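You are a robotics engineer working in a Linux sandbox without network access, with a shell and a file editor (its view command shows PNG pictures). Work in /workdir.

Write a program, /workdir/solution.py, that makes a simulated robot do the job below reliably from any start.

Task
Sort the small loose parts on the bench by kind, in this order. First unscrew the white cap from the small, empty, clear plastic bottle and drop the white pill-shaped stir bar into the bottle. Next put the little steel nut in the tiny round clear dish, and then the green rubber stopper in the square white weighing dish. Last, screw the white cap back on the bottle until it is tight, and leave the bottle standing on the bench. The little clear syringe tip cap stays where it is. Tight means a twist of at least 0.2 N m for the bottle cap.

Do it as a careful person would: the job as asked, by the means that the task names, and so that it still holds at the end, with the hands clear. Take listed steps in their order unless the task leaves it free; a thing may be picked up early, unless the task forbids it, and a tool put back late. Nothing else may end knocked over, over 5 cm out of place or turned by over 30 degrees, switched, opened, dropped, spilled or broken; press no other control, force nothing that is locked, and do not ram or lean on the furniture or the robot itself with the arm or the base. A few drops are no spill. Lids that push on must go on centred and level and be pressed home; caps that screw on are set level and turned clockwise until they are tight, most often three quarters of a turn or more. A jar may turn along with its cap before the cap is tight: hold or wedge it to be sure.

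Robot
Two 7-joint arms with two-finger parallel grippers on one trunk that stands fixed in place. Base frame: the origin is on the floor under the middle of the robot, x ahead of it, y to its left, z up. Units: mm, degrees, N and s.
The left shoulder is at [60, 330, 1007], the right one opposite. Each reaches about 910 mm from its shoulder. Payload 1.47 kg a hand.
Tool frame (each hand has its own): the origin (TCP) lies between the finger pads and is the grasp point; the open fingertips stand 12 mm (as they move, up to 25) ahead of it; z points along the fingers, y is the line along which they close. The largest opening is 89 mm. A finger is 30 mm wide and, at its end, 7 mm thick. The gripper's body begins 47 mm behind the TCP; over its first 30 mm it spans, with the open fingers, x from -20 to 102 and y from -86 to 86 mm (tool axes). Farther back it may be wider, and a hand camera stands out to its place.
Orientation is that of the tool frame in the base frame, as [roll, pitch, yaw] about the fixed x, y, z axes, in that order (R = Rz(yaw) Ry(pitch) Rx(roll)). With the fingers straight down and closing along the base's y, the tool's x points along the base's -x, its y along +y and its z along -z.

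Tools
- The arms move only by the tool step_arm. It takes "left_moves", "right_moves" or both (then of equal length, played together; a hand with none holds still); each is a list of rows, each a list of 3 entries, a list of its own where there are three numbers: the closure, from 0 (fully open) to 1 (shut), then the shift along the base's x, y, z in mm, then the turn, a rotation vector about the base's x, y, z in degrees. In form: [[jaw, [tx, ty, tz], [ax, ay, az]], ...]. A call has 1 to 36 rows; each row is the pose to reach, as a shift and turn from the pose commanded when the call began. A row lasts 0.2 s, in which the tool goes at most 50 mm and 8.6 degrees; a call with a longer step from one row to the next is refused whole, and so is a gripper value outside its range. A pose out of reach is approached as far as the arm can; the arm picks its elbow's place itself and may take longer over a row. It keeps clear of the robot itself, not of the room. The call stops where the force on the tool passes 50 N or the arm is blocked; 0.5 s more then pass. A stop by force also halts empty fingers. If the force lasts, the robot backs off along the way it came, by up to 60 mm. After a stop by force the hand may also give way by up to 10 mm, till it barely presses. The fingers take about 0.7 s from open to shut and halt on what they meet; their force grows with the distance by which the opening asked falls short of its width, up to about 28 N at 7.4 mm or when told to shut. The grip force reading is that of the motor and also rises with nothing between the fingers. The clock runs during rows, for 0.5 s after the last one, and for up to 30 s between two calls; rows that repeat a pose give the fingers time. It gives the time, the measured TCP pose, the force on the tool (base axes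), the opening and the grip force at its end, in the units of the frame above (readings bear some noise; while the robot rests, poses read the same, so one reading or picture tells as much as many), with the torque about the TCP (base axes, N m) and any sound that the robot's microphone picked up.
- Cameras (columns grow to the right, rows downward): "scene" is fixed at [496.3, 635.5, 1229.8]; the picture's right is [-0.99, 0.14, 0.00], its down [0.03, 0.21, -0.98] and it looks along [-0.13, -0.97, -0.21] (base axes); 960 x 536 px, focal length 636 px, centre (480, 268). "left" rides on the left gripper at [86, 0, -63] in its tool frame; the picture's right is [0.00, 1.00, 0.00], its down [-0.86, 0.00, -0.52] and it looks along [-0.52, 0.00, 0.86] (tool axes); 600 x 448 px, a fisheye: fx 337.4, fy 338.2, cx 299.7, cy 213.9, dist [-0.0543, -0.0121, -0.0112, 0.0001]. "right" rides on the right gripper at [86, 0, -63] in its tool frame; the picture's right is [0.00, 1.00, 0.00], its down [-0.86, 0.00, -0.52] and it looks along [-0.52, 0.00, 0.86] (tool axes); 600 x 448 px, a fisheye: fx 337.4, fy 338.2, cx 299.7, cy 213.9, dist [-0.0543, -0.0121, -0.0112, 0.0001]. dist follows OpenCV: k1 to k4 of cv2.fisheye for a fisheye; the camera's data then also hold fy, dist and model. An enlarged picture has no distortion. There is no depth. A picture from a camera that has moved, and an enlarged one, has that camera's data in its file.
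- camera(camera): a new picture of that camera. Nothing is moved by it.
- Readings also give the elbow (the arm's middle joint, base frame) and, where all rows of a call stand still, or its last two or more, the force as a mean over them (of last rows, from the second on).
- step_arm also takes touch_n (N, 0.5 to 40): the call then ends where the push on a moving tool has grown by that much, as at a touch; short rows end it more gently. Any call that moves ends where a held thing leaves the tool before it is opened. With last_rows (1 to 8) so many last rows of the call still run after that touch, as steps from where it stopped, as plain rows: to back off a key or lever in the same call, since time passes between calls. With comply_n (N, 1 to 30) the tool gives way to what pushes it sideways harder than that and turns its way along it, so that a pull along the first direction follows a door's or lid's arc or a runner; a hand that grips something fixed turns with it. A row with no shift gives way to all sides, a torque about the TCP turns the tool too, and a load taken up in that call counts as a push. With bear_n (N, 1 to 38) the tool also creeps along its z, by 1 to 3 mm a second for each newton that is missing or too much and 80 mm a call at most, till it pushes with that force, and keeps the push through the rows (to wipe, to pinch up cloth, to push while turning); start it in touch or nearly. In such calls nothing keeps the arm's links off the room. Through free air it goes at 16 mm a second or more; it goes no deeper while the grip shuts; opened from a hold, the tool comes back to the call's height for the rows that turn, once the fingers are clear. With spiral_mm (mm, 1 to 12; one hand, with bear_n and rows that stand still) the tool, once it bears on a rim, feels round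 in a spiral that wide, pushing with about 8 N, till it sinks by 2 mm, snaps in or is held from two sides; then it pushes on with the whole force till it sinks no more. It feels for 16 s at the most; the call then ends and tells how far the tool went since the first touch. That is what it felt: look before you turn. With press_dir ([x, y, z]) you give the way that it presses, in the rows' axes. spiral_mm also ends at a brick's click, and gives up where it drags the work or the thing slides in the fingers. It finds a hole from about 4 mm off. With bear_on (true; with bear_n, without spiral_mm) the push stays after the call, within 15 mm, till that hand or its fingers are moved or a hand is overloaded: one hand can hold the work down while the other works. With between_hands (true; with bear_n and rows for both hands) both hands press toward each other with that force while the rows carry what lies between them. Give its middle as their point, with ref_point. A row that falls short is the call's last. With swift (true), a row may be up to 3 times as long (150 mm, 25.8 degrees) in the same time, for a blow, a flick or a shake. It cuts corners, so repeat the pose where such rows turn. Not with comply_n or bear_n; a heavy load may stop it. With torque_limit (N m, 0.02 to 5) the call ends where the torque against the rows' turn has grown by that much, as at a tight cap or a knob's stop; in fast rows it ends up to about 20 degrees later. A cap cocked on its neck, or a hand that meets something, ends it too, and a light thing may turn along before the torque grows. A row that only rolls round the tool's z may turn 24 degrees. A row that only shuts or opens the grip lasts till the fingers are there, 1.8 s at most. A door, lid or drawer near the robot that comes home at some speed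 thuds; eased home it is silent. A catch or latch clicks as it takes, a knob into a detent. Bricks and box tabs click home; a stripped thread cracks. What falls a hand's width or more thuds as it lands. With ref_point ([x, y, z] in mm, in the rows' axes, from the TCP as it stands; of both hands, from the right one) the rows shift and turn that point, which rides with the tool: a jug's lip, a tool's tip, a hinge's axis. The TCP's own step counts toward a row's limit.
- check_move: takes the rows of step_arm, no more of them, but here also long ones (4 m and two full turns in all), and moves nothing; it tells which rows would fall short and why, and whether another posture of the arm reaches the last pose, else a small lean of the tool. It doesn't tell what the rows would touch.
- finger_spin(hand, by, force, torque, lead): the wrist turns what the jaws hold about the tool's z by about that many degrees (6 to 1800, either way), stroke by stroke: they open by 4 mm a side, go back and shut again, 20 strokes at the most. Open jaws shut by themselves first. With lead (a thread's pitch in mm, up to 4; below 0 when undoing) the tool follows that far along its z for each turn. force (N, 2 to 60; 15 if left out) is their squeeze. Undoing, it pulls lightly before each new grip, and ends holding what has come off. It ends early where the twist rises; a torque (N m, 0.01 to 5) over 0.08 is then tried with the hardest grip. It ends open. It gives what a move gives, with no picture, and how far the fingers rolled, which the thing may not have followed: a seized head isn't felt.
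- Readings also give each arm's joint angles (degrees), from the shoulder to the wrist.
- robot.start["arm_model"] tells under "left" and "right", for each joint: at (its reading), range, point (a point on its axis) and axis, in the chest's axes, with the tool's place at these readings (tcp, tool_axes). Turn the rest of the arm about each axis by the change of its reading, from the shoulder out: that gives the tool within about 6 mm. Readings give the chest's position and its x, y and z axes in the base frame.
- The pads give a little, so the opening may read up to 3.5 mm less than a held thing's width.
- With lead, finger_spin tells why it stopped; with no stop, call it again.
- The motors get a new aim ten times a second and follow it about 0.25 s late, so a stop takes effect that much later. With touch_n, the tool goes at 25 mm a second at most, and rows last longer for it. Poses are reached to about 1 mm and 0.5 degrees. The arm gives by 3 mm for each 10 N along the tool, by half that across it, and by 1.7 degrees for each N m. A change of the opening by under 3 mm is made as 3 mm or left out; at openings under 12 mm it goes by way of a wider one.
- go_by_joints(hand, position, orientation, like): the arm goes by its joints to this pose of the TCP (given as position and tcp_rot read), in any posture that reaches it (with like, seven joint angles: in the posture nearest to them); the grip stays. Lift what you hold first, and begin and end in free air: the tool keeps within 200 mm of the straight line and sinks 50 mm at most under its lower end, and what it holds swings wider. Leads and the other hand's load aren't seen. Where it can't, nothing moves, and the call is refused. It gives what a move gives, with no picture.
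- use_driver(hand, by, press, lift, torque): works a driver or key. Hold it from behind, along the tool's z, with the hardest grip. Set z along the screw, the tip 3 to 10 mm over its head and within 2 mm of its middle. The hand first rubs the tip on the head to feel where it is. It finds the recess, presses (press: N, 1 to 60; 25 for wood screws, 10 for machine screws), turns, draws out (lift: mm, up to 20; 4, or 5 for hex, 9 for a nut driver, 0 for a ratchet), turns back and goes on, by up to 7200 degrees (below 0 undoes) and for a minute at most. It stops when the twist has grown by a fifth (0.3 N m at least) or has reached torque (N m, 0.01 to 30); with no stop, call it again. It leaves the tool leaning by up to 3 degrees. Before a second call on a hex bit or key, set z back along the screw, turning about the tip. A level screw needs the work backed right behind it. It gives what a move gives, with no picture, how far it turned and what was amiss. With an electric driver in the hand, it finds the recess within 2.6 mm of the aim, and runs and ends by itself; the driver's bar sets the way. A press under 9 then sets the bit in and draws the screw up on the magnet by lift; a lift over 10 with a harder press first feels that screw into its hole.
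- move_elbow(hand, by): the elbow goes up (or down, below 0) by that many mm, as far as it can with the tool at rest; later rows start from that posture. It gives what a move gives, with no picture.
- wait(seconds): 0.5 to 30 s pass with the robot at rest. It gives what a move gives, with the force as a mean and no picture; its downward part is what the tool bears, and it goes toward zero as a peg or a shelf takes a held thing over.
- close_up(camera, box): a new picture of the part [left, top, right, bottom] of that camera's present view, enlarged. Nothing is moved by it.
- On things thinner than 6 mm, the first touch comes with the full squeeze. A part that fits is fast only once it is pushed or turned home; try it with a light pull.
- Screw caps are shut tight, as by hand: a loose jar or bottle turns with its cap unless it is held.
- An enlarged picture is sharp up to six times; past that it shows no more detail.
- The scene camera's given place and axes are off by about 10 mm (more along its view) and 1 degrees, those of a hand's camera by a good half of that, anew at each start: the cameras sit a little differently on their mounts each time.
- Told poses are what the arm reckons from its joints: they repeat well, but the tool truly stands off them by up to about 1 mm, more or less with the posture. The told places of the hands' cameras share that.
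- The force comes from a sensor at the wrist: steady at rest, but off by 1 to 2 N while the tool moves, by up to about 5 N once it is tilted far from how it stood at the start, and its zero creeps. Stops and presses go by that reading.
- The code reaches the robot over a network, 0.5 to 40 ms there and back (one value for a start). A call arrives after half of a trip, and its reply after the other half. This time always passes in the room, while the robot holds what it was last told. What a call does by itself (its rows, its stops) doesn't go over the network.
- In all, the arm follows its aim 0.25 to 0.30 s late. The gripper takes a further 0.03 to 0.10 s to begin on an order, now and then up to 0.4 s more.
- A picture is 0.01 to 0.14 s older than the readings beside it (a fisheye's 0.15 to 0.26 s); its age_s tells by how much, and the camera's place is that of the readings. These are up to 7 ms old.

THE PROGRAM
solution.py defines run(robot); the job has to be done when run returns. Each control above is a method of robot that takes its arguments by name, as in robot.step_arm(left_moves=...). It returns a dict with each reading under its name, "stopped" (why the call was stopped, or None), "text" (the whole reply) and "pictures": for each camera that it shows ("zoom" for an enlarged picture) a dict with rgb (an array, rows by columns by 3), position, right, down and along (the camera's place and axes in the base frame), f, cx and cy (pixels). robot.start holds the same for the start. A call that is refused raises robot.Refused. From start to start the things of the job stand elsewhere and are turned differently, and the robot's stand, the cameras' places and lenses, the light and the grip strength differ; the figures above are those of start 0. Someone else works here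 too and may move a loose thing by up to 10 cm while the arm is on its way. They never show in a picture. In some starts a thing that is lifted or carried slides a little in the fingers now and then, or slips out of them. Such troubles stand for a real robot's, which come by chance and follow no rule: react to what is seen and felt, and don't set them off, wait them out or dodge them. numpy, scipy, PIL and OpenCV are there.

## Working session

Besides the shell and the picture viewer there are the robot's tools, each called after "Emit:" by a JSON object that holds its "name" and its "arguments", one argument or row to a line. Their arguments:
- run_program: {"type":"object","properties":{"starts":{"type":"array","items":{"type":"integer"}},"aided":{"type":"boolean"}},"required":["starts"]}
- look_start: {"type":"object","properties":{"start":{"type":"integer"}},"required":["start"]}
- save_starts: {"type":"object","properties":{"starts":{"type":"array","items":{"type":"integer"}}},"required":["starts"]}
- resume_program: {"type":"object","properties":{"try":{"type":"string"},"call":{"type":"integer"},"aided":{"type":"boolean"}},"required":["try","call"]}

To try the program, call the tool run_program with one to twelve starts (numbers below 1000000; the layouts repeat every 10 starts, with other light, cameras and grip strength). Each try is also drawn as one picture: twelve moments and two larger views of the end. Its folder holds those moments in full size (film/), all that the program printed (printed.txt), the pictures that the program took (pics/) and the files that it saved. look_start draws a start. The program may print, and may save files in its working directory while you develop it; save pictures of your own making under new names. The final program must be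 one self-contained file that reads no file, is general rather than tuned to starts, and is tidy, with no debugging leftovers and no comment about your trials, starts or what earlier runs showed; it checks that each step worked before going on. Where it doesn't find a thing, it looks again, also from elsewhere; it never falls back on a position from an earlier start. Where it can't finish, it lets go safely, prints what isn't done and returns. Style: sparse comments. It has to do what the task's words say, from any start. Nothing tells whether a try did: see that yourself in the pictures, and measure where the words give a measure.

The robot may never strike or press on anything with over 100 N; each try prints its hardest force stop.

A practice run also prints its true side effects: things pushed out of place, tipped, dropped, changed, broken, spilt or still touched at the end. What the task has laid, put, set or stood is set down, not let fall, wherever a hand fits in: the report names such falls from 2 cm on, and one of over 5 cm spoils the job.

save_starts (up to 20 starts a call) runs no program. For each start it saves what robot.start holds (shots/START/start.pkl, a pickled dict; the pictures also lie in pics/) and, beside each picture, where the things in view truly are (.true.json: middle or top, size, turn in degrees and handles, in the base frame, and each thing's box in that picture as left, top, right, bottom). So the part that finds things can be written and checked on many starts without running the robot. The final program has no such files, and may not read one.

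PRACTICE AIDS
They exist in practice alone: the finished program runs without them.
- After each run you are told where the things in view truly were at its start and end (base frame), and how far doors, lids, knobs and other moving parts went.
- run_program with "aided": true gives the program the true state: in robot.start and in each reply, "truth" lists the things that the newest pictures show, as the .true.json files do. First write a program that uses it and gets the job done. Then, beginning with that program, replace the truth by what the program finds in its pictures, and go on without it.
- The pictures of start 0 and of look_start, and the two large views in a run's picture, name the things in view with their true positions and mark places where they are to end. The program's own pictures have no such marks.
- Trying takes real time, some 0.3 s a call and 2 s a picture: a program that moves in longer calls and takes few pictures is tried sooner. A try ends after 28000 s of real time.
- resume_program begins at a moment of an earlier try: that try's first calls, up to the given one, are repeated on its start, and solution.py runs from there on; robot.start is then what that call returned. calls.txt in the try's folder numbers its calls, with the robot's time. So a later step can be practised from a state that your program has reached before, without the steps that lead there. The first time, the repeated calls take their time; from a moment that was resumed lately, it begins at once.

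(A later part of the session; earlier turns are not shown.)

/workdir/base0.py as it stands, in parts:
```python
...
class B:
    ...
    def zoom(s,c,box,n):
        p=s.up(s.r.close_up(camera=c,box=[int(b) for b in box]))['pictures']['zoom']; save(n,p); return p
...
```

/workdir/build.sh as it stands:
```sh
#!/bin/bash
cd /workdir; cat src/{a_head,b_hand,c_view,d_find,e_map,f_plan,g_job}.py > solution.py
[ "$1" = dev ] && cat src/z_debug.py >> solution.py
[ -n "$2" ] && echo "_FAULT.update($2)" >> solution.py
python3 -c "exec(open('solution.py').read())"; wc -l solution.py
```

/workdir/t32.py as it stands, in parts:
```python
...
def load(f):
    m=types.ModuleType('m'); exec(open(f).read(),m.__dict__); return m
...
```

```bash
cd /workdir && grep -A32 "TEST spot" runs/050_start276/trace.txt | cut -c1-170; echo; grep -B14 -A14 "slipped out" runs/050_start266/trace.txt | cut -c1-170; ./build.sh; cp -r src src_v8; cp solution.py final_v8.py; diff final_v7.py solution.py
```

```text
!!! TEST spot by the rack
set_down(r)
  carry2 None
    55 t98.4 st r [672.0, -220.1, 1001.3] az-17 ln0 g32.8 F[-0.1, 0.2, 0.3] Tz-0.01   
        ~ bottle cap [673.0, -221.0, 982.0] yaw 72.0 tilt 0
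    56 t99.1 st r [671.7, -219.4, 991.2] az-17 ln0 g32.8 F[0.1, 0.0, 0.6] Tz0.0   
        ~ bottle cap [673.0, -220.0, 972.0] yaw 72.0 tilt 0
    57 t101.3 st r [671.9, -219.7, 949.1] az-17 ln0 g32.8 F[-0.2, 0.1, 0.5] Tz0.0 {'touch_n': 4}  
        ~ bottle cap [673.0, -220.0, 930.0] yaw 72.0 tilt 0
    58 t102.5 st r [672.2, -220.0, 944.1] az-17 ln0 g32.8 F[0.2, 0.2, 1.6] Tz0.02 {'touch_n': 2} stopped in row 1 (right hand): the force on the tool changed by as much a
        ~ bottle cap [673.0, -220.0, 924.0] yaw 72.0 tilt 0
!!! something is in the way of the cap
recover()
    59 t104.5 st r [672.2, -219.5, 1083.8] az-17 ln0 g32.8 F[0.1, 0.3, 0.0] Tz0.0   
        ~ bottle cap [673.0, -220.0, 1064.0] yaw 72.0 tilt 0
unscrew()
set_down(r)
  carry2 91.0
    60 t107.9 st r [671.1, -279.8, 999.9] az70 ln0 g32.8 F[-0.3, 0.1, 0.4] Tz0.0   
        ~ bottle cap [671.0, -279.0, 980.0] yaw 158.0 tilt 1
    61 t108.6 st r [670.8, -279.9, 991.0] az70 ln0 g32.8 F[-0.3, 0.3, 0.5] Tz0.0   
        ~ bottle cap [671.0, -279.0, 971.0] yaw 158.0 tilt 0
    62 t110.8 st r [670.6, -279.8, 947.6] az70 ln1 g32.8 F[-0.1, 0.0, 0.2] Tz0.0 {'touch_n': 4}  
        ~ bottle cap [671.0, -279.0, 928.0] yaw 158.0 tilt 1
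    63 t112.5 st r [671.3, -279.8, 930.2] az70 ln0 g32.8 F[-0.4, 0.0, 0.8] Tz-0.01 {'touch_n': 2} stopped in row 1 (right hand): the force on the tool changed by as much 
        ~ bottle cap [671.0, -279.0, 911.0] yaw 158.0 tilt 0
    64 t113.6 st r [671.3, -279.8, 930.2] az70 ln0 g42.0 F[-0.3, 0.1, 0.4] Tz0.0   
    65 t115.4 st r [670.5, -279.8, 995.3] az70 ln0 g42.0 F[-0.2, 0.2, 0.3] Tz-0.01   
    66 t119.5 st r [330.5, -499.7, 1179.7] az90 ln0 g42.0 F[-0.6, 0.0, 0.5] Tz0.0   
    67 t120.9 st l [547.4, -165.8, 955.0] az-15 ln80 g88.8 F[-0.2, -1.2, -0.9] Tz0.19   
    68 t122.8 st l [547.1, -165.5, 1145.1] az-15 ln80 g88.8 F[-0.2, -1.1, -1.0] Tz0.18   
    69 t127.3 go l [399.8, 199.8, 1170.2] az-90 ln0 g88.8 F[-0.2, 0.1, 0.1] Tz0.01   
drop_bar()

    46 t82.2 st r [553.2, -166.6, 1024.5] az15 ln0 g43.7 F[-0.2, 0.0, -0.1] Tz-0.01   
    47 t83.6 st r [553.7, -167.0, 1024.4] az-45 ln0 g43.7 F[0.0, -0.2, -0.2] Tz0.0   
    48 t84.7 st r [553.6, -167.4, 1024.6] az-45 ln0 g32.3 F[-0.6, -0.7, 0.2] Tz-0.02   
    49 t86.8 st r [553.3, -167.4, 1025.0] az15 ln0 g32.3 F[-0.7, -2.6, 0.6] Tz-0.01   
    50 t88.0 st r [553.2, -166.4, 1024.8] az15 ln0 g43.7 F[-0.2, 0.1, -0.1] Tz-0.01   
    51 t89.3 st r [553.8, -167.0, 1024.3] az-45 ln0 g43.7 F[-0.1, 0.1, -0.1] Tz-0.01   
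    52 t90.7 st r [553.5, -166.9, 1024.3] az-45 ln0 g32.8 F[-0.6, -0.2, 0.0] Tz-0.01   
    53 t92.8 st r [553.5, -167.5, 1024.7] az15 ln0 g32.8 F[-0.9, -1.9, 0.0] Tz-0.01   
    54 t94.3 st r [553.4, -166.8, 1049.3] az15 ln0 g32.8 F[-0.2, 0.0, -0.4] Tz-0.01 {'touch_n': 4}  
        ~ bottle cap [554.0, -166.0, 1030.0] yaw 108.0 tilt 1
!!! TEST spot by the rack
set_down(r)
  carry2 None
    55 t97.0 st r [671.5, -220.8, 1073.7] az-17 ln2 g0.0 F[0.1, 0.0, -0.4] Tz0.0  stopped in row 10 (right hand): the held thing left the tool; the commanded pose is now 
!!! the cap slipped out
recover()
    56 t98.1 st r [671.5, -220.8, 1073.7] az-17 ln2 g23.9 F[-0.1, -0.1, 0.1] Tz-0.01   
    57 t99.3 st r [671.6, -220.6, 1086.1] az-17 ln0 g23.9 F[-0.3, 0.1, 0.3] Tz0.0   
unscrew()
    58 t103.0 st r [328.9, -500.0, 1179.8] az90 ln0 g23.9 F[0.0, -0.2, -0.5] Tz0.0   
        ~ bottle cap [693.0, -251.0, 910.0] yaw 35.0 tilt 0
    59 t104.4 st l [547.2, -165.8, 953.6] az-16 ln80 g88.8 F[0.6, -3.6, 0.3] Tz0.43   
    60 t106.3 st l [547.2, -165.5, 1143.6] az-16 ln80 g88.8 F[0.8, -3.8, 0.2] Tz0.45   
    61 t110.8 go l [399.8, 200.1, 1170.0] az-90 ln0 g88.8 F[-0.1, -0.1, -0.3] Tz-0.01   
search(cap)
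    62 t112.3 st l [379.9, 400.4, 1150.0] az-90 ln0 g88.8 F[-0.1, -0.3, -0.1] Tz-0.01   
    63 t115.6 st r [621.4, -229.8, 1086.3] az10 ln25 g23.9 F[0.0, -0.2, -0.5] Tz0.02   
  #14 sight(r,cap) half 60 -> moved 34.8 score 0.61 [ 692.3 -249.1] upright turn 0 err [-0.7  1.9]
drop_bar()
1392 solution.py
31a32,39
> class Miss(Retry):
>     """A hand has met something or missed its grip; it may do better from another side."""
> 
>     def __init__(self, hand, words):
>         super().__init__(words)
>         self.place, self.azimuth = tips_of(hand.aim), hand.azimuth
> 
> 
179c187
<                 raise Retry(f"the {self.name} hand met something")
---
>                 raise Miss(self, f"the {self.name} hand met something")
183c191
<         raise Retry(f"the {self.name} hand fell short")
---
>         raise Miss(self, f"the {self.name} hand fell short")
679c687
<         self.misses = []  # azimuths from which a grasp has just failed
---
>         self.misses = []
702a711,714
>     def missed(self, xy, azimuth):
>         """How often a hand has failed at this place from about this side."""
>         return sum(apart(xy, miss.place) < 45 and abs(wrap(azimuth - miss.azimuth)) < 25 for miss in self.misses)
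> 
707c719,721
<         return tight.max() + tight @ np.interp(placed[:, 2] - BENCH, [20, 60], [0.06, 0.01])
---
>         margin = self.clutter.room(placed[points[:, 0] > 60]).min()  # clear things may stand out beyond the map
>         weights = np.interp(placed[:, 2] - BENCH, [20, 60], [0.06, 0.01])
>         return tight.max() + tight @ weights + 0.12 * max(0, 1 - margin / 70)
727c741
<                 effort += 0.0004 * abs(wrap(azimuth - hand.azimuth))
---
>                 effort += 0.0004 * abs(wrap(azimuth - hand.azimuth)) + 0.5 * self.missed(xy, azimuth)
747d760
<             price = 0.5 * sum(abs(wrap(azimuth - miss)) < 25 for miss in self.misses)
749,751c762,764
<                 price += 0.9 * (not flips(axes)) + 0.4 * (abs(wrap(azimuth - seen.turn)) > 90)
<             elif kind == "cap":
<                 price += 0.6 * (axes[2, 2] > -0.999)
---
>                 price = 0.9 * (not flips(axes)) + 0.4 * (abs(wrap(azimuth - seen.turn)) > 90)
>             else:
>                 price = 0.6 * (kind == "cap" and axes[2, 2] > -0.999)
798a812
>         cost += sum(2 * np.maximum(0, room - np.linalg.norm(places - miss.place[:2], axis=1)) for miss in self.misses)
808c822
<                 effort = 0.003 * abs(abs(swing) - 32) + 0.15 * (swing < 0)
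---
>                 effort = 0.003 * abs(abs(swing) - 32) + 0.15 * (swing < 0) + 0.5 * self.missed(xy, heading)
1000c1014
<             raise Retry(f"the fingers landed on something beside the {kind}")
---
>             raise Miss(hand, f"the fingers landed on something beside the {kind}")
1020d1033
<         self.bench.misses.append(hand.azimuth)
1027c1040
<             raise Retry(f"the fingers missed the {kind}")
---
>             raise Miss(hand, f"the fingers missed the {kind}")
1035d1047
<         self.bench.misses = []
1052c1064,1065
<         hand.move(raised(pose, min(60, hand.aim.position[2] - height)), raised(pose, 18), step=35)
---
>         hand.move(raised(pose, min(60, hand.aim.position[2] - height)), step=35)
>         hand.move(raised(pose, 18), touch_n=4)
1055c1068
<             raise Retry(f"something is in the way of the {load.kind}")
---
>             raise Miss(hand, f"something is in the way of the {load.kind}")
1344a1358,1359
>                 if isinstance(mishap, Miss):
>                     self.bench.misses.append(mishap)
```

Emit:
{"name": "run_program", "arguments": {
  "starts": [280,281,282,283,284,285,286,287,288,289]
}}

```text
start 280: the program ran to its end; ended at 330 s after 203 calls; force stops 0; side effects: none; picture: runs/051_start280/film.png
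truly, at the start (base frame, mm): plastic bottle middle [449.0, -271.0, 954.0], turned 160.0 degrees; magnetic stir bar middle [540.0, -90.0, 904.0], turned -4.0 degrees; steel nut middle [561.0, 76.0, 902.0], turned 168.0 degrees; small clear dish middle [500.0, 31.0, 903.0], turned -115.0 degrees; rubber stopper middle [597.0, -102.0, 918.0], turned 109.0 degrees; weighing dish middle [511.0, -171.0, 913.0], turned -82.0 degrees; bottle cap middle [449.0, -271.0, 1002.0], turned 160.0 degrees; syringe tip cap middle [540.0, 128.0, 908.0], turned -90.0 degrees; tube cap middle [491.0, 310.0, 993.0], turned -110.0 degrees
truly, at the end (base frame, mm): plastic bottle middle [449.0, -274.0, 954.0], turned 159.0 degrees; magnetic stir bar middle [432.0, -274.0, 908.0], turned 173.0 degrees; steel nut middle [500.0, 30.0, 906.0], turned 166.0 degrees; small clear dish middle [500.0, 31.0, 903.0], turned -115.0 degrees; rubber stopper middle [512.0, -172.0, 922.0], turned 109.0 degrees; weighing dish middle [511.0, -171.0, 913.0], turned -82.0 degrees; tube cap middle [491.0, 310.0, 993.0], turned -110.0 degrees; sample tube middle [491.0, 310.0, 948.0], turned -110.0 degrees; glass beaker middle [558.0, 363.0, 945.0], turned -115.0 degrees; bottle cap middle [449.0, -274.0, 1002.0], turned -104.0 degrees; tweezers arm middle [465.0, -580.0, 905.0], turned to -0.0 degrees (shut 0.0, open 3.0); tweezers middle [465.0, -588.0, 901.0], turned -93.0 degrees; stop key middle [664.0, 245.0, 945.0], slid to -0.0 (shut 0.0, open 2.0); run key middle [664.0, 221.0, 945.0], slid to -0.0 (shut 0.0, open 2.0); syringe tip cap middle [540.0, 128.0, 908.0], turned -90.0 degrees; measuring cup middle [692.0, 505.0, 919.0], turned -90.0 degrees
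truly, parts that move: tweezers arm turns from 0 (shut) to 3 (open) degrees: -0 at the start, -0 to -0 on the way, -0 at the end; rate key slides from 0 (shut) to 2 (open) mm: -0 at the start, -0 to -0 on the way, -0 at the end; volume key slides from 0 (shut) to 2 (open) mm: -0 at the start, -0 to -0 on the way, -0 at the end; stop key slides from 0 (shut) to 2 (open) mm: -0 at the start, -0 to -0 on the way, -0 at the end; run key slides from 0 (shut) to 2 (open) mm: -0 at the start, -0 to -0 on the way, -0 at the end; microtube lid turns from 0 (shut) to 130 (open) degrees: -0 at the start, -0 to -0 on the way, -0 at the end; microtube lid turns from 0 (shut) to 130 (open) degrees: -0 at the start, -0 to -0 on the way, -0 at the end; microtube lid turns from 0 (shut) to 130 (open) degrees: -0 at the start, -0 to -0 on the way, -0 at the end
All done.

start 281: the program ran to its end; ended at 346 s after 201 calls; force stops 0; side effects: none; picture: runs/051_start281/film.png
truly, at the start (base frame, mm): plastic bottle middle [591.0, -176.0, 954.0], turned -67.0 degrees; magnetic stir bar middle [492.0, 177.0, 904.0], turned -110.0 degrees; small clear dish middle [489.0, -194.0, 903.0], turned 52.0 degrees; rubber stopper middle [477.0, -118.0, 918.0], turned 153.0 degrees; weighing dish middle [514.0, -293.0, 913.0], turned 99.0 degrees; tube cap middle [491.0, 260.0, 993.0], turned -110.0 degrees; sample tube middle [491.0, 260.0, 948.0], turned -110.0 degrees; syringe tip cap middle [540.0, 78.0, 908.0], turned -90.0 degrees; bottle cap middle [591.0, -176.0, 1002.0], turned -67.0 degrees
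truly, at the end (base frame, mm): plastic bottle middle [589.0, -176.0, 954.0], turned -70.0 degrees; magnetic stir bar middle [586.0, -169.0, 908.0], turned 56.0 degrees; steel nut middle [489.0, -194.0, 906.0], turned 15.0 degrees; small clear dish middle [489.0, -194.0, 903.0], turned 52.0 degrees; rubber stopper middle [513.0, -293.0, 922.0], turned 153.0 degrees; weighing dish middle [514.0, -293.0, 913.0], turned 99.0 degrees; tube cap middle [491.0, 260.0, 993.0], turned -110.0 degrees; sample tube middle [491.0, 260.0, 948.0], turned -110.0 degrees; glass beaker middle [558.0, 313.0, 945.0], turned -115.0 degrees; tweezers arm middle [465.0, -630.0, 905.0], turned to -0.0 degrees (shut 0.0, open 3.0); tweezers middle [465.0, -638.0, 901.0], turned -93.0 degrees; rate key middle [664.0, 243.0, 945.0], slid to -0.0 (shut 0.0, open 2.0); measuring cup middle [692.0, 455.0, 919.0], turned -90.0 degrees; volume key middle [664.0, 219.0, 945.0], slid to -0.0 (shut 0.0, open 2.0); stop key middle [664.0, 195.0, 945.0], slid to -0.0 (shut 0.0, open 2.0); z key middle [648.0, -535.0, 918.0], slid to -0.0 (shut 0.0, open 1.0)
truly, parts that move: tweezers arm turns from 0 (shut) to 3 (open) degrees: -0 at the start, -0 to -0 on the way, -0 at the end; rate key slides from 0 (shut) to 2 (open) mm: -0 at the start, -0 to -0 on the way, -0 at the end; volume key slides from 0 (shut) to 2 (open) mm: -0 at the start, -0 to -0 on the way, -0 at the end; stop key slides from 0 (shut) to 2 (open) mm: -0 at the start, -0 to -0 on the way, -0 at the end; z key slides from 0 (shut) to 1 (open) mm: -0 at the start, -0 to -0 on the way, -0 at the end; space key slides from 0 (shut) to 1 (open) mm: -0 at the start, -0 to -0 on the way, -0 at the end; microtube lid turns from 0 (shut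) to 130 (open) degrees: -0 at the start, -0 to -0 on the way, -0 at the end; microtube lid turns from 0 (shut) to 130 (open) degrees: -0 at the start, -0 to -0 on the way, -0 at the end
All done.

start 282: the program ran to its end; ended at 346 s after 204 calls; force stops 0; side effects: none; picture: runs/051_start282/film.png
truly, at the start (base frame, mm): plastic bottle middle [604.0, -112.0, 954.0], turned -5.0 degrees; magnetic stir bar middle [439.0, 166.0, 904.0], turned 100.0 degrees; steel nut middle [418.0, 68.0, 902.0], turned -177.0 degrees; small clear dish middle [575.0, 42.0, 903.0], turned 86.0 degrees; rubber stopper middle [574.0, -21.0, 918.0], turned 108.0 degrees; weighing dish middle [581.0, -223.0, 913.0], turned 13.0 degrees; bottle cap middle [604.0, -112.0, 1002.0], turned -5.0 degrees; tube cap middle [491.0, 310.0, 993.0], turned -110.0 degrees; sample tube middle [491.0, 310.0, 948.0], turned -110.0 degrees; syringe tip cap middle [540.0, 128.0, 908.0], turned -90.0 degrees; microtube middle [712.0, -197.0, 989.0], turned -12.0 degrees; microtube middle [714.0, -218.0, 989.0], turned -5.0 degrees; microtube middle [715.0, -238.0, 989.0], turned 2.0 degrees
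truly, at the end (base frame, mm): plastic bottle middle [604.0, -111.0, 954.0], turned -6.0 degrees; magnetic stir bar middle [617.0, -112.0, 908.0], turned 0.0 degrees; steel nut middle [574.0, 41.0, 906.0], turned 162.0 degrees; small clear dish middle [575.0, 42.0, 903.0], turned 86.0 degrees; rubber stopper middle [581.0, -223.0, 922.0], turned 108.0 degrees; weighing dish middle [581.0, -223.0, 913.0], turned 13.0 degrees; tube cap middle [491.0, 310.0, 993.0], turned -110.0 degrees; sample tube middle [491.0, 310.0, 948.0], turned -110.0 degrees; glass beaker middle [558.0, 363.0, 945.0], turned -115.0 degrees; tweezers arm middle [465.0, -580.0, 905.0], turned to -0.0 degrees (shut 0.0, open 3.0); tweezers middle [465.0, -588.0, 901.0], turned -92.0 degrees; rate key middle [664.0, 293.0, 945.0], slid to -0.0 (shut 0.0, open 2.0); volume key middle [664.0, 269.0, 945.0], slid to -0.0 (shut 0.0, open 2.0); stop key middle [664.0, 245.0, 945.0], slid to -0.0 (shut 0.0, open 2.0); run key middle [664.0, 221.0, 945.0], slid to -0.0 (shut 0.0, open 2.0); syringe tip cap middle [540.0, 128.0, 908.0], turned -90.0 degrees
truly, parts that move: tweezers arm turns from 0 (shut) to 3 (open) degrees: -0 at the start, -0 to -0 on the way, -0 at the end; rate key slides from 0 (shut) to 2 (open) mm: -0 at the start, -0 to -0 on the way, -0 at the end; volume key slides from 0 (shut) to 2 (open) mm: -0 at the start, -0 to -0 on the way, -0 at the end; stop key slides from 0 (shut) to 2 (open) mm: -0 at the start, -0 to -0 on the way, -0 at the end; run key slides from 0 (shut) to 2 (open) mm: -0 at the start, -0 to -0 on the way, -0 at the end; microtube lid turns from 0 (shut) to 130 (open) degrees: -0 at the start, -0 to -0 on the way, -0 at the end; microtube lid turns from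 0 (shut) to 130 (open) degrees: -0 at the start, -0 to -0 on the way, -0 at the end; microtube lid turns from 0 (shut) to 130 (open) degrees: -0 at the start, -0 to -0 on the way, -0 at the end
All done.

start 283: the program ran to its end; ended at 340 s after 203 calls; force stops 0; side effects: none; picture: runs/051_start283/film.png
truly, at the start (base frame, mm): plastic bottle middle [480.0, -59.0, 954.0], turned 93.0 degrees; magnetic stir bar middle [534.0, 220.0, 904.0], turned 160.0 degrees; steel nut middle [536.0, 408.0, 902.0], turned 62.0 degrees; small clear dish middle [656.0, -34.0, 903.0], turned -123.0 degrees; rubber stopper middle [542.0, 12.0, 918.0], turned -29.0 degrees; weighing dish middle [568.0, -172.0, 913.0], turned 92.0 degrees; bottle cap middle [480.0, -59.0, 1002.0], turned 93.0 degrees; tube cap middle [541.0, 310.0, 993.0], turned -110.0 degrees
truly, at the end (base frame, mm): plastic bottle middle [481.0, -58.0, 954.0], turned 92.0 degrees; steel nut middle [655.0, -33.0, 906.0], turned -177.0 degrees; small clear dish middle [656.0, -34.0, 903.0], turned -123.0 degrees; rubber stopper middle [567.0, -173.0, 922.0], turned -30.0 degrees; weighing dish middle [568.0, -172.0, 913.0], turned 92.0 degrees; tube cap middle [541.0, 310.0, 993.0], turned -110.0 degrees; sample tube middle [541.0, 310.0, 948.0], turned -110.0 degrees; glass beaker middle [608.0, 363.0, 945.0], turned -115.0 degrees; tweezers arm middle [515.0, -580.0, 905.0], turned to -0.0 degrees (shut 0.0, open 3.0); tweezers middle [515.0, -588.0, 901.0], turned -92.0 degrees; rate key middle [714.0, 293.0, 945.0], slid to -0.0 (shut 0.0, open 2.0); volume key middle [714.0, 269.0, 945.0], slid to -0.0 (shut 0.0, open 2.0); stop key middle [714.0, 245.0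, 945.0], slid to -0.0 (shut 0.0, open 2.0); syringe tip cap middle [590.0, 128.0, 908.0], turned -90.0 degrees; run key middle [714.0, 221.0, 945.0], slid to -0.0 (shut 0.0, open 2.0); space key middle [681.0, -570.0, 918.0], slid to -0.0 (shut 0.0, open 1.0)
truly, parts that move: tweezers arm turns from 0 (shut) to 3 (open) degrees: -0 at the start, -0 to -0 on the way, -0 at the end; rate key slides from 0 (shut) to 2 (open) mm: -0 at the start, -0 to -0 on the way, -0 at the end; volume key slides from 0 (shut) to 2 (open) mm: -0 at the start, -0 to -0 on the way, -0 at the end; stop key slides from 0 (shut) to 2 (open) mm: -0 at the start, -0 to -0 on the way, -0 at the end; run key slides from 0 (shut) to 2 (open) mm: -0 at the start, -0 to -0 on the way, -0 at the end; microtube lid turns from 0 (shut) to 130 (open) degrees: -0 at the start, -0 to -0 on the way, -0 at the end; microtube lid turns from 0 (shut) to 130 (open) degrees: -0 at the start, -0 to -0 on the way, -0 at the end; microtube lid turns from 0 (shut) to 130 (open) degrees: -0 at the start, -0 to -0 on the way, -0 at the end
All done.

start 284: the program ran to its end; ended at 340 s after 201 calls; force stops 0; side effects: none; picture: runs/051_start284/film.png
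truly, at the start (base frame, mm): plastic bottle middle [548.0, -162.0, 954.0], turned -68.0 degrees; magnetic stir bar middle [722.0, 56.0, 904.0], turned -78.0 degrees; steel nut middle [532.0, 54.0, 902.0], turned 54.0 degrees; small clear dish middle [599.0, 64.0, 903.0], turned -92.0 degrees; rubber stopper middle [510.0, 128.0, 918.0], turned 144.0 degrees; weighing dish middle [686.0, -73.0, 913.0], turned 37.0 degrees; bottle cap middle [548.0, -162.0, 1002.0], turned -68.0 degrees
truly, at the end (base frame, mm): plastic bottle middle [550.0, -163.0, 954.0], turned -67.0 degrees; magnetic stir bar middle [543.0, -148.0, 908.0], turned 112.0 degrees; small clear dish middle [599.0, 64.0, 903.0], turned -92.0 degrees; rubber stopper middle [685.0, -75.0, 922.0], turned -46.0 degrees; weighing dish middle [686.0, -73.0, 913.0], turned 37.0 degrees; tube cap middle [541.0, 360.0, 993.0], turned -110.0 degrees; sample tube middle [541.0, 360.0, 948.0], turned -110.0 degrees; glass beaker middle [608.0, 413.0, 945.0], turned -115.0 degrees; tweezers arm middle [515.0, -530.0, 905.0], turned to -0.0 degrees (shut 0.0, open 3.0); tweezers middle [515.0, -538.0, 901.0], turned -93.0 degrees; stop key middle [714.0, 295.0, 945.0], slid to -0.0 (shut 0.0, open 2.0); run key middle [714.0, 271.0, 945.0], slid to -0.0 (shut 0.0, open 2.0); space key middle [681.0, -520.0, 918.0], slid to -0.0 (shut 0.0, open 1.0); bottle cap middle [550.0, -163.0, 1002.0], turned -23.0 degrees
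truly, parts that move: tweezers arm turns from 0 (shut) to 3 (open) degrees: -0 at the start, -0 to -0 on the way, -0 at the end; rate key slides from 0 (shut) to 2 (open) mm: -0 at the start, -0 to -0 on the way, -0 at the end; volume key slides from 0 (shut) to 2 (open) mm: -0 at the start, -0 to -0 on the way, -0 at the end; stop key slides from 0 (shut) to 2 (open) mm: -0 at the start, -0 to -0 on the way, -0 at the end; run key slides from 0 (shut) to 2 (open) mm: -0 at the start, -0 to -0 on the way, -0 at the end; microtube lid turns from 0 (shut) to 130 (open) degrees: -0 at the start, -0 to -0 on the way, -0 at the end; microtube lid turns from 0 (shut) to 130 (open) degrees: -0 at the start, -0 to -0 on the way, -0 at the end; microtube lid turns from 0 (shut) to 130 (open) degrees: -0 at the start, -0 to -0 on the way, -0 at the end
All done.

start 285: the program ran to its end; ended at 332 s after 197 calls; force stops 0; side effects: none; picture: runs/051_start285/film.png
truly, at the start (base frame, mm): plastic bottle middle [635.0, -88.0, 954.0], turned 116.0 degrees; magnetic stir bar middle [527.0, 165.0, 904.0], turned 48.0 degrees; steel nut middle [482.0, 245.0, 902.0], turned 57.0 degrees; small clear dish middle [506.0, -11.0, 903.0], turned -82.0 degrees; rubber stopper middle [497.0, -193.0, 918.0], turned 61.0 degrees; weighing dish middle [493.0, -360.0, 913.0], turned -104.0 degrees; bottle cap middle [635.0, -88.0, 1002.0], turned 116.0 degrees; tube cap middle [541.0, 310.0, 993.0], turned -110.0 degrees; sample tube middle [541.0, 310.0, 948.0], turned -110.0 degrees
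truly, at the end (base frame, mm): plastic bottle middle [635.0, -89.0, 954.0], turned 116.0 degrees; steel nut middle [504.0, -12.0, 906.0], turned 55.0 degrees; small clear dish middle [506.0, -11.0, 903.0], turned -82.0 degrees; rubber stopper middle [491.0, -361.0, 922.0], turned 62.0 degrees; weighing dish middle [493.0, -360.0, 913.0], turned -104.0 degrees; tube cap middle [541.0, 310.0, 993.0], turned -110.0 degrees; sample tube middle [541.0, 310.0, 948.0], turned -110.0 degrees; glass beaker middle [608.0, 363.0, 945.0], turned -115.0 degrees; tweezers arm middle [515.0, -580.0, 905.0], turned to -0.0 degrees (shut 0.0, open 3.0); tweezers middle [515.0, -588.0, 901.0], turned -93.0 degrees; rate key middle [714.0, 293.0, 945.0], slid to -0.0 (shut 0.0, open 2.0); volume key middle [714.0, 269.0, 945.0], slid to -0.0 (shut 0.0, open 2.0); stop key middle [714.0, 245.0, 945.0], slid to -0.0 (shut 0.0, open 2.0); syringe tip cap middle [590.0, 128.0, 908.0], turned -90.0 degrees; run key middle [714.0, 221.0, 945.0], slid to -0.0 (shut 0.0, open 2.0); measuring cup middle [742.0, 505.0, 919.0], turned -90.0 degrees
truly, parts that move: tweezers arm turns from 0 (shut) to 3 (open) degrees: -0 at the start, -0 to -0 on the way, -0 at the end; rate key slides from 0 (shut) to 2 (open) mm: -0 at the start, -0 to -0 on the way, -0 at the end; volume key slides from 0 (shut) to 2 (open) mm: -0 at the start, -0 to -0 on the way, -0 at the end; stop key slides from 0 (shut) to 2 (open) mm: -0 at the start, -0 to -0 on the way, -0 at the end; run key slides from 0 (shut) to 2 (open) mm: -0 at the start, -0 to -0 on the way, -0 at the end; microtube lid turns from 0 (shut) to 130 (open) degrees: -0 at the start, -0 to -0 on the way, -0 at the end; microtube lid turns from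 0 (shut) to 130 (open) degrees: -0 at the start, -0 to -0 on the way, -0 at the end; microtube lid turns from 0 (shut) to 130 (open) degrees: -0 at the start, -0 to -0 on the way, -0 at the end
All done.

start 286: the program ran to its end; ended at 334 s after 203 calls; force stops 0; side effects: none; picture: runs/051_start286/film.png
truly, at the start (base frame, mm): plastic bottle middle [553.0, -168.0, 954.0], turned 103.0 degrees; magnetic stir bar middle [649.0, 78.0, 904.0], turned 109.0 degrees; steel nut middle [527.0, 176.0, 902.0], turned -176.0 degrees; small clear dish middle [671.0, -99.0, 903.0], turned 75.0 degrees; rubber stopper middle [505.0, 9.0, 918.0], turned 150.0 degrees; weighing dish middle [558.0, -294.0, 913.0], turned -127.0 degrees; tube cap middle [541.0, 310.0, 993.0], turned -110.0 degrees; syringe tip cap middle [590.0, 128.0, 908.0], turned -90.0 degrees; sample tube middle [541.0, 310.0, 948.0], turned -110.0 degrees; bottle cap middle [553.0, -168.0, 1002.0], turned 103.0 degrees; glass beaker middle [608.0, 363.0, 945.0], turned -115.0 degrees; run key middle [714.0, 221.0, 945.0], slid to -0.0 (shut 0.0, open 2.0); stop key middle [714.0, 245.0, 945.0], slid to -0.0 (shut 0.0, open 2.0)
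truly, at the end (base frame, mm): plastic bottle middle [554.0, -170.0, 954.0], turned 103.0 degrees; magnetic stir bar middle [548.0, -165.0, 908.0], turned -54.0 degrees; steel nut middle [671.0, -98.0, 906.0], turned -178.0 degrees; small clear dish middle [671.0, -99.0, 903.0], turned 75.0 degrees; rubber stopper middle [558.0, -294.0, 922.0], turned 150.0 degrees; weighing dish middle [558.0, -294.0, 913.0], turned -127.0 degrees; tube cap middle [541.0, 310.0, 993.0], turned -110.0 degrees; sample tube middle [541.0, 310.0, 948.0], turned -110.0 degrees; glass beaker middle [608.0, 363.0, 945.0], turned -115.0 degrees; tweezers arm middle [515.0, -580.0, 905.0], turned to -0.0 degrees (shut 0.0, open 3.0); tweezers middle [515.0, -588.0, 901.0], turned -93.0 degrees; rate key middle [714.0, 293.0, 945.0], slid to -0.0 (shut 0.0, open 2.0); volume key middle [714.0, 269.0, 945.0], slid to -0.0 (shut 0.0, open 2.0); stop key middle [714.0, 245.0, 945.0], slid to -0.0 (shut 0.0, open 2.0); syringe tip cap middle [590.0, 128.0, 908.0], turned -90.0 degrees; run key middle [714.0, 221.0, 945.0], slid to -0.0 (shut 0.0, open 2.0)
truly, parts that move: run key slides from 0 (shut) to 2 (open) mm: -0 at the start, -0 to -0 on the way, -0 at the end; stop key slides from 0 (shut) to 2 (open) mm: -0 at the start, -0 to -0 on the way, -0 at the end; tweezers arm turns from 0 (shut) to 3 (open) degrees: -0 at the start, -0 to -0 on the way, -0 at the end; rate key slides from 0 (shut) to 2 (open) mm: -0 at the start, -0 to -0 on the way, -0 at the end; volume key slides from 0 (shut) to 2 (open) mm: -0 at the start, -0 to -0 on the way, -0 at the end; microtube lid turns from 0 (shut) to 130 (open) degrees: -0 at the start, -0 to -0 on the way, -0 at the end; microtube lid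 turns from 0 (shut) to 130 (open) degrees: -0 at the start, -0 to -0 on the way, -0 at the end; microtube lid turns from 0 (shut) to 130 (open) degrees: -0 at the start, -0 to -0 on the way, -0 at the end
All done.

start 287: the program ran to its end; ended at 342 s after 202 calls; force stops 0; side effects: none; picture: runs/051_start287/film.png
truly, at the start (base frame, mm): plastic bottle middle [479.0, -129.0, 954.0], turned -168.0 degrees; magnetic stir bar middle [561.0, 181.0, 904.0], turned -129.0 degrees; steel nut middle [494.0, 98.0, 902.0], turned 111.0 degrees; small clear dish middle [523.0, -32.0, 903.0], turned -56.0 degrees; rubber stopper middle [536.0, 42.0, 918.0], turned 129.0 degrees; weighing dish middle [675.0, -142.0, 913.0], turned 106.0 degrees; bottle cap middle [479.0, -129.0, 1002.0], turned -168.0 degrees; tube cap middle [541.0, 310.0, 993.0], turned -110.0 degrees; sample tube middle [541.0, 310.0, 948.0], turned -110.0 degrees; syringe tip cap middle [590.0, 128.0, 908.0], turned -90.0 degrees; glass beaker middle [608.0, 363.0, 945.0], turned -115.0 degrees; run key middle [714.0, 221.0, 945.0], slid to -0.0 (shut 0.0, open 2.0); stop key middle [714.0, 245.0, 945.0], slid to -0.0 (shut 0.0, open 2.0)
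truly, at the end (base frame, mm): plastic bottle middle [481.0, -128.0, 954.0], turned -169.0 degrees; magnetic stir bar middle [472.0, -114.0, 908.0], turned 115.0 degrees; steel nut middle [522.0, -32.0, 906.0], turned 102.0 degrees; small clear dish middle [523.0, -32.0, 903.0], turned -56.0 degrees; rubber stopper middle [674.0, -142.0, 922.0], turned -141.0 degrees; weighing dish middle [675.0, -142.0, 913.0], turned 106.0 degrees; tube cap middle [541.0, 310.0, 993.0], turned -110.0 degrees; sample tube middle [541.0, 310.0, 948.0], turned -110.0 degrees; glass beaker middle [608.0, 363.0, 945.0], turned -115.0 degrees; tweezers arm middle [515.0, -580.0, 905.0], turned to -0.0 degrees (shut 0.0, open 3.0); tweezers middle [515.0, -588.0, 901.0], turned -93.0 degrees; rate key middle [714.0, 293.0, 945.0], slid to -0.0 (shut 0.0, open 2.0); volume key middle [714.0, 269.0, 945.0], slid to -0.0 (shut 0.0, open 2.0); stop key middle [714.0, 245.0, 945.0], slid to -0.0 (shut 0.0, open 2.0); syringe tip cap middle [590.0, 128.0, 908.0], turned -90.0 degrees; run key middle [714.0, 221.0, 945.0], slid to -0.0 (shut 0.0, open 2.0)
truly, parts that move: run key slides from 0 (shut) to 2 (open) mm: -0 at the start, -0 to -0 on the way, -0 at the end; stop key slides from 0 (shut) to 2 (open) mm: -0 at the start, -0 to -0 on the way, -0 at the end; tweezers arm turns from 0 (shut) to 3 (open) degrees: -0 at the start, -0 to -0 on the way, -0 at the end; rate key slides from 0 (shut) to 2 (open) mm: -0 at the start, -0 to -0 on the way, -0 at the end; volume key slides from 0 (shut) to 2 (open) mm: -0 at the start, -0 to -0 on the way, -0 at the end; microtube lid turns from 0 (shut) to 130 (open) degrees: -0 at the start, -0 to -0 on the way, -0 at the end; microtube lid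 turns from 0 (shut) to 130 (open) degrees: -0 at the start, -0 to -0 on the way, -0 at the end; microtube lid turns from 0 (shut) to 130 (open) degrees: -0 at the start, -0 to -0 on the way, -0 at the end
the cap slipped out; trying again
All done.

start 288: the program ran to its end; ended at 354 s after 204 calls; force stops 0; side effects: none; picture: runs/051_start288/film.png
truly, at the start (base frame, mm): plastic bottle middle [494.0, -125.0, 954.0], turned -171.0 degrees; magnetic stir bar middle [489.0, 150.0, 904.0], turned -12.0 degrees; steel nut middle [615.0, 392.0, 902.0], turned -58.0 degrees; small clear dish middle [612.0, 7.0, 903.0], turned -160.0 degrees; rubber stopper middle [646.0, -52.0, 918.0], turned 114.0 degrees; weighing dish middle [510.0, -271.0, 913.0], turned 60.0 degrees; bottle cap middle [494.0, -125.0, 1002.0], turned -171.0 degrees; tube cap middle [541.0, 260.0, 993.0], turned -110.0 degrees; sample tube middle [541.0, 260.0, 948.0], turned -110.0 degrees; syringe tip cap middle [590.0, 78.0, 908.0], turned -90.0 degrees
truly, at the end (base frame, mm): plastic bottle middle [495.0, -124.0, 954.0], turned -171.0 degrees; magnetic stir bar middle [489.0, -125.0, 913.0], turned 179.0 degrees; steel nut middle [611.0, 7.0, 906.0], turned 113.0 degrees; small clear dish middle [612.0, 7.0, 903.0], turned -160.0 degrees; rubber stopper middle [510.0, -272.0, 922.0], turned 94.0 degrees; weighing dish middle [511.0, -271.0, 913.0], turned 60.0 degrees; tube cap middle [541.0, 260.0, 993.0], turned -110.0 degrees; sample tube middle [541.0, 260.0, 948.0], turned -110.0 degrees; glass beaker middle [608.0, 313.0, 945.0], turned -115.0 degrees; tweezers arm middle [515.0, -630.0, 905.0], turned to -0.0 degrees (shut 0.0, open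 3.0); tweezers middle [515.0, -638.0, 901.0], turned -93.0 degrees; rate key middle [714.0, 243.0, 945.0], slid to -0.0 (shut 0.0, open 2.0); volume key middle [714.0, 219.0, 945.0], slid to -0.0 (shut 0.0, open 2.0); measuring cup middle [742.0, 455.0, 919.0], turned -90.0 degrees; stop key middle [714.0, 195.0, 945.0], slid to -0.0 (shut 0.0, open 2.0); bottle cap middle [495.0, -124.0, 1002.0], turned 141.0 degrees
truly, parts that move: tweezers arm turns from 0 (shut) to 3 (open) degrees: -0 at the start, -0 to -0 on the way, -0 at the end; rate key slides from 0 (shut) to 2 (open) mm: -0 at the start, -0 to -0 on the way, -0 at the end; volume key slides from 0 (shut) to 2 (open) mm: -0 at the start, -0 to -0 on the way, -0 at the end; stop key slides from 0 (shut) to 2 (open) mm: -0 at the start, -0 to -0 on the way, -0 at the end; run key slides from 0 (shut) to 2 (open) mm: -0 at the start, -0 to -0 on the way, -0 at the end; microtube lid turns from 0 (shut) to 130 (open) degrees: -0 at the start, -0 to -0 on the way, -0 at the end; microtube lid turns from 0 (shut) to 130 (open) degrees: -0 at the start, -0 to -0 on the way, -0 at the end; microtube lid turns from 0 (shut) to 130 (open) degrees: -0 at the start, -0 to -0 on the way, -0 at the end
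All done.

start 289: the program ran to its end; ended at 375 s after 215 calls; force stops 0; side effects: none; picture: runs/051_start289/film.png
truly, at the start (base frame, mm): plastic bottle middle [434.0, -252.0, 954.0], turned 175.0 degrees; magnetic stir bar middle [581.0, -19.0, 904.0], turned -152.0 degrees; steel nut middle [479.0, 464.0, 902.0], turned -91.0 degrees; small clear dish middle [537.0, 93.0, 903.0], turned -115.0 degrees; rubber stopper middle [444.0, 26.0, 918.0], turned -32.0 degrees; weighing dish middle [587.0, -199.0, 913.0], turned 98.0 degrees; bottle cap middle [434.0, -252.0, 1002.0], turned 175.0 degrees; tube cap middle [491.0, 360.0, 993.0], turned -110.0 degrees; syringe tip cap middle [540.0, 178.0, 908.0], turned -90.0 degrees
truly, at the end (base frame, mm): plastic bottle middle [436.0, -252.0, 954.0], turned 173.0 degrees; magnetic stir bar middle [420.0, -253.0, 908.0], turned 8.0 degrees; steel nut middle [537.0, 91.0, 906.0], turned 2.0 degrees; small clear dish middle [537.0, 93.0, 903.0], turned -115.0 degrees; rubber stopper middle [588.0, -200.0, 922.0], turned -32.0 degrees; weighing dish middle [587.0, -199.0, 913.0], turned 97.0 degrees; tube cap middle [491.0, 360.0, 993.0], turned -110.0 degrees; sample tube middle [491.0, 360.0, 948.0], turned -110.0 degrees; glass beaker middle [558.0, 413.0, 945.0], turned -115.0 degrees; tweezers arm middle [465.0, -530.0, 905.0], turned to -0.0 degrees (shut 0.0, open 3.0); tweezers middle [465.0, -538.0, 901.0], turned -92.0 degrees; bottle cap middle [436.0, -252.0, 1002.0], turned -96.0 degrees; rate key middle [664.0, 343.0, 945.0], slid to -0.0 (shut 0.0, open 2.0); volume key middle [664.0, 319.0, 945.0], slid to -0.0 (shut 0.0, open 2.0); stop key middle [664.0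, 295.0, 945.0], slid to -0.0 (shut 0.0, open 2.0); syringe tip cap middle [540.0, 178.0, 908.0], turned -90.0 degrees
truly, parts that move: tweezers arm turns from 0 (shut) to 3 (open) degrees: -0 at the start, -0 to -0 on the way, -0 at the end; rate key slides from 0 (shut) to 2 (open) mm: -0 at the start, -0 to -0 on the way, -0 at the end; volume key slides from 0 (shut) to 2 (open) mm: -0 at the start, -0 to -0 on the way, -0 at the end; stop key slides from 0 (shut) to 2 (open) mm: -0 at the start, -0 to -0 on the way, -0 at the end; microtube lid turns from 0 (shut) to 130 (open) degrees: -0 at the start, -0 to -0 on the way, -0 at the end; microtube lid turns from 0 (shut) to 130 (open) degrees: -0 at the start, -0 to -0 on the way, -0 at the end; microtube lid turns from 0 (shut) to 130 (open) degrees: -0 at the start, -0 to -0 on the way, -0 at the end; microtube lid turns from 0 (shut) to 130 (open) degrees: -0 at the start, -0 to -0 on the way, -0 at the end
the right hand fell short; trying again
All done.
```

```bash
cd /workdir && cat runs/051_start289/calls.txt | awk '{printf "%s:%s:%s ", $1,$2,substr($4,1,2)}'; echo; ls runs/051_start289/film; cat mz.py; python3 - <<'EOF'
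import json,glob,numpy as np
for p in sorted(glob.glob('/workdir/runs/051_start289/pics/*zoom.json'))[12:]:
    j=json.load(open(p)); print(p[-13:-10],j['position'],np.round(j['along'],2))
EOF
```

```text
1:4.2:st 2:8.5:st 3:8.6:cl 4:8.6:cl 5:8.6:cl 6:8.7:cl 7:10.8:st 8:10.9:cl 9:10.9:cl 10:10.9:cl 11:11.0:cl 12:13.1:st 13:13.2:cl 14:13.2:cl 15:13.2:cl 16:13.3:cl 17:36.6:st 18:39.5:st 19:43.7:go 20:44.6:st 21:45.7:wa 22:45.7:cl 23:46.6:st 24:51.2:st 25:52.5:st 26:57.1:st 27:58.1:wa 28:58.1:cl 29:61.3:st 30:62.5:st 31:63.4:st 32:65.1:st 33:67.2:st 34:68.4:st 35:69.7:st 36:70.8:st 37:73.0:st 38:74.1:st 39:75.5:st 40:76.6:st 41:78.8:st 42:79.9:st 43:81.4:st 44:83.0:st 45:85.2:st 46:86.3:st 47:87.7:st 48:88.8:st 49:90.9:st 50:92.1:st 51:93.4:st 52:94.6:st 53:96.7:st 54:98.2:st 55:103.7:st 56:104.4:st 57:106.6:st 58:108.3:st 59:109.5:st 60:111.2:st 61:113.6:st 62:114.9:st 63:117.0:st 64:121.5:go 65:123.0:st 66:126.5:st 67:127.5:wa 68:127.6:cl 69:132.9:st 70:134.0:wa 71:134.0:cl 72:135.5:st 73:137.8:st 74:138.6:st 75:139.7:st 76:142.9:st 77:144.0:wa 78:144.0:cl 79:147.4:st 80:148.6:st 81:149.7:st 82:150.7:st 83:153.0:st 84:154.0:wa 85:154.1:cl 86:161.5:st 87:162.2:st 88:168.1:go 89:170.0:st 90:174.2:st 91:175.2:wa 92:175.2:cl 93:177.7:st 94:178.8:wa 95:178.8:cl 96:188.6:st 97:189.6:wa 98:189.6:cl 99:194.9:st 100:196.0:wa 101:196.0:cl 102:197.3:st 103:199.6:st 104:200.4:st 105:201.5:st 106:206.5:st 107:211.0:st 108:212.0:wa 109:212.1:cl 110:213.1:st 111:214.6:st 112:215.8:st 113:217.0:st 114:218.7:st 115:223.1:st 116:224.1:wa 117:224.1:cl 118:225.2:st 119:226.3:wa 120:226.3:cl 121:229.5:st 122:233.0:st 123:234.1:wa 124:234.1:cl 125:238.3:st 126:239.4:wa 127:239.4:cl 128:240.6:st 129:242.5:st 130:243.9:st 131:246.8:st 132:247.8:wa 133:247.8:cl 134:249.0:st 135:250.6:st 136:252.3:st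 137:253.4:st 138:255.2:st 139:259.1:st 140:260.1:wa 141:260.2:cl 142:261.2:st 143:262.2:wa 144:262.2:cl 145:265.7:st 146:267.2:st 147:271.4:go 148:272.4:st 149:273.5:wa 150:273.5:cl 151:274.6:st 152:279.2:st 153:280.5:st 154:282.7:st 155:283.7:wa 156:283.7:cl 157:289.7:st 158:290.7:wa 159:290.7:cl 160:292.4:st 161:294.4:st 162:295.5:st 163:300.7:st 164:301.8:wa 165:301.8:cl 166:303.1:st 167:304.6:st 168:305.6:st 169:306.7:st 170:309.2:st 171:312.3:st 172:313.4:st 173:314.4:st 174:315.5:st 175:316.8:st 176:317.9:st 177:319.4:st 178:320.6:st 179:321.7:st 180:323.3:st 181:324.6:st 182:325.8:st 183:327.1:st 184:328.3:st 185:329.6:st 186:330.8:st 187:331.9:st 188:333.1:st 189:334.6:st 190:336.7:st 191:337.6:st 192:338.8:st 193:339.9:st 194:341.6:st 195:342.5:st 196:343.5:st 197:344.4:st 198:345.4:st 199:346.3:st 200:347.2:st 201:348.2:st 202:349.1:st 203:350.1:st 204:351.0:st 205:352.2:st 206:352.9:st 207:356.9:st 208:358.1:st 209:360.0:st 210:364.4:go 211:366.8:st 212:370.1:st 213:371.1:wa 214:371.2:cl 215:374.5:st 
00_0s.png
01_44s.png
02_62s.png
03_85s.png
04_104s.png
05_127s.png
06_151s.png
07_189s.png
08_223s.png
09_281s.png
10_330s.png
11_375s.png
# mz.py cols width run:idx,... : montage of a run's zoom pictures
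import sys,cv2,json,numpy as np
cols,w=int(sys.argv[1]),int(sys.argv[2]); ims=[]
for a in sys.argv[3:]:
    run,ix=a.split(':'); d='runs/'+run.replace('_','_start')+'/pics/'
    import glob
    fs=sorted(glob.glob(d+'*_zoom.png'))
    for i in ix.split(','):
        f=fs[int(i)] if i.startswith('-') else d+f'{int(i):03}_zoom.png'
        im=cv2.resize(cv2.imread(f),(w,w),interpolation=cv2.INTER_AREA); j=json.load(open(f[:-3]+'json'))
        cv2.putText(im,f'{run}:{f[-12:-9]} {np.round(j.get("position",[0])).astype(int).tolist()}',(4,16),0,0.45,(255,0,0),1); ims.append(im)
while len(ims)%cols: ims.append(np.zeros_like(ims[0]))
cv2.imwrite('v/a.png',np.vstack([np.hstack(ims[i:i+cols]) for i in range(0,len(ims),cols)]))
025 [388.1, -225.8, 1174.6] [ 0.67 -0.34 -0.66]
033 [482.2, -324.6, 1148.7] [-0.28  0.43 -0.86]
084 [658.2, 24.0, 1148.3] [-0.45 -0.26 -0.86]
088 [650.7, 7.6, 1063.1] [-0.25 -0.09 -0.96]
096 [437.3, -252.3, 1180.8] [-0.11 -0.02 -0.99]
104 [438.2, -252.5, 1180.8] [-0.1  -0.02 -0.99]
113 [477.6, 464.5, 1179.5] [-0.1  -0.03 -0.99]
116 [536.9, 92.5, 1179.8] [-0.1   0.05 -0.99]
120 [403.7, 507.1, 1147.3] [ 0.44 -0.26 -0.86]
123 [399.2, 511.6, 1038.0] [ 0.44 -0.26 -0.86]
133 [503.2, 34.2, 1036.5] [ 0.26  0.45 -0.86]
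142 [537.2, 92.0, 1179.6] [-0.1   0.05 -0.99]
145 [537.2, 92.1, 1179.6] [-0.1   0.05 -0.99]
149 [446.0, 112.5, 1148.5] [-0.   -0.52 -0.85]
153 [446.6, 112.6, 1058.9] [-0.   -0.52 -0.85]
159 [590.4, -133.5, 1057.0] [-0.   -0.52 -0.85]
168 [590.0, -199.4, 1180.4] [-0.11 -0.02 -0.99]
171 [588.9, -198.7, 1180.5] [-0.11 -0.02 -0.99]
178 [388.8, -227.0, 1175.0] [ 0.67 -0.34 -0.66]
185 [407.7, -313.1, 1148.7] [ 0.33 -0.4  -0.86]
188 [407.8, -312.2, 1044.5] [ 0.33 -0.4  -0.86]
195 [522.1, -247.7, 1163.6] [-0.52 -0.03 -0.85]
248 [437.0, -251.4, 1180.3] [-0.11 -0.02 -0.99]
```

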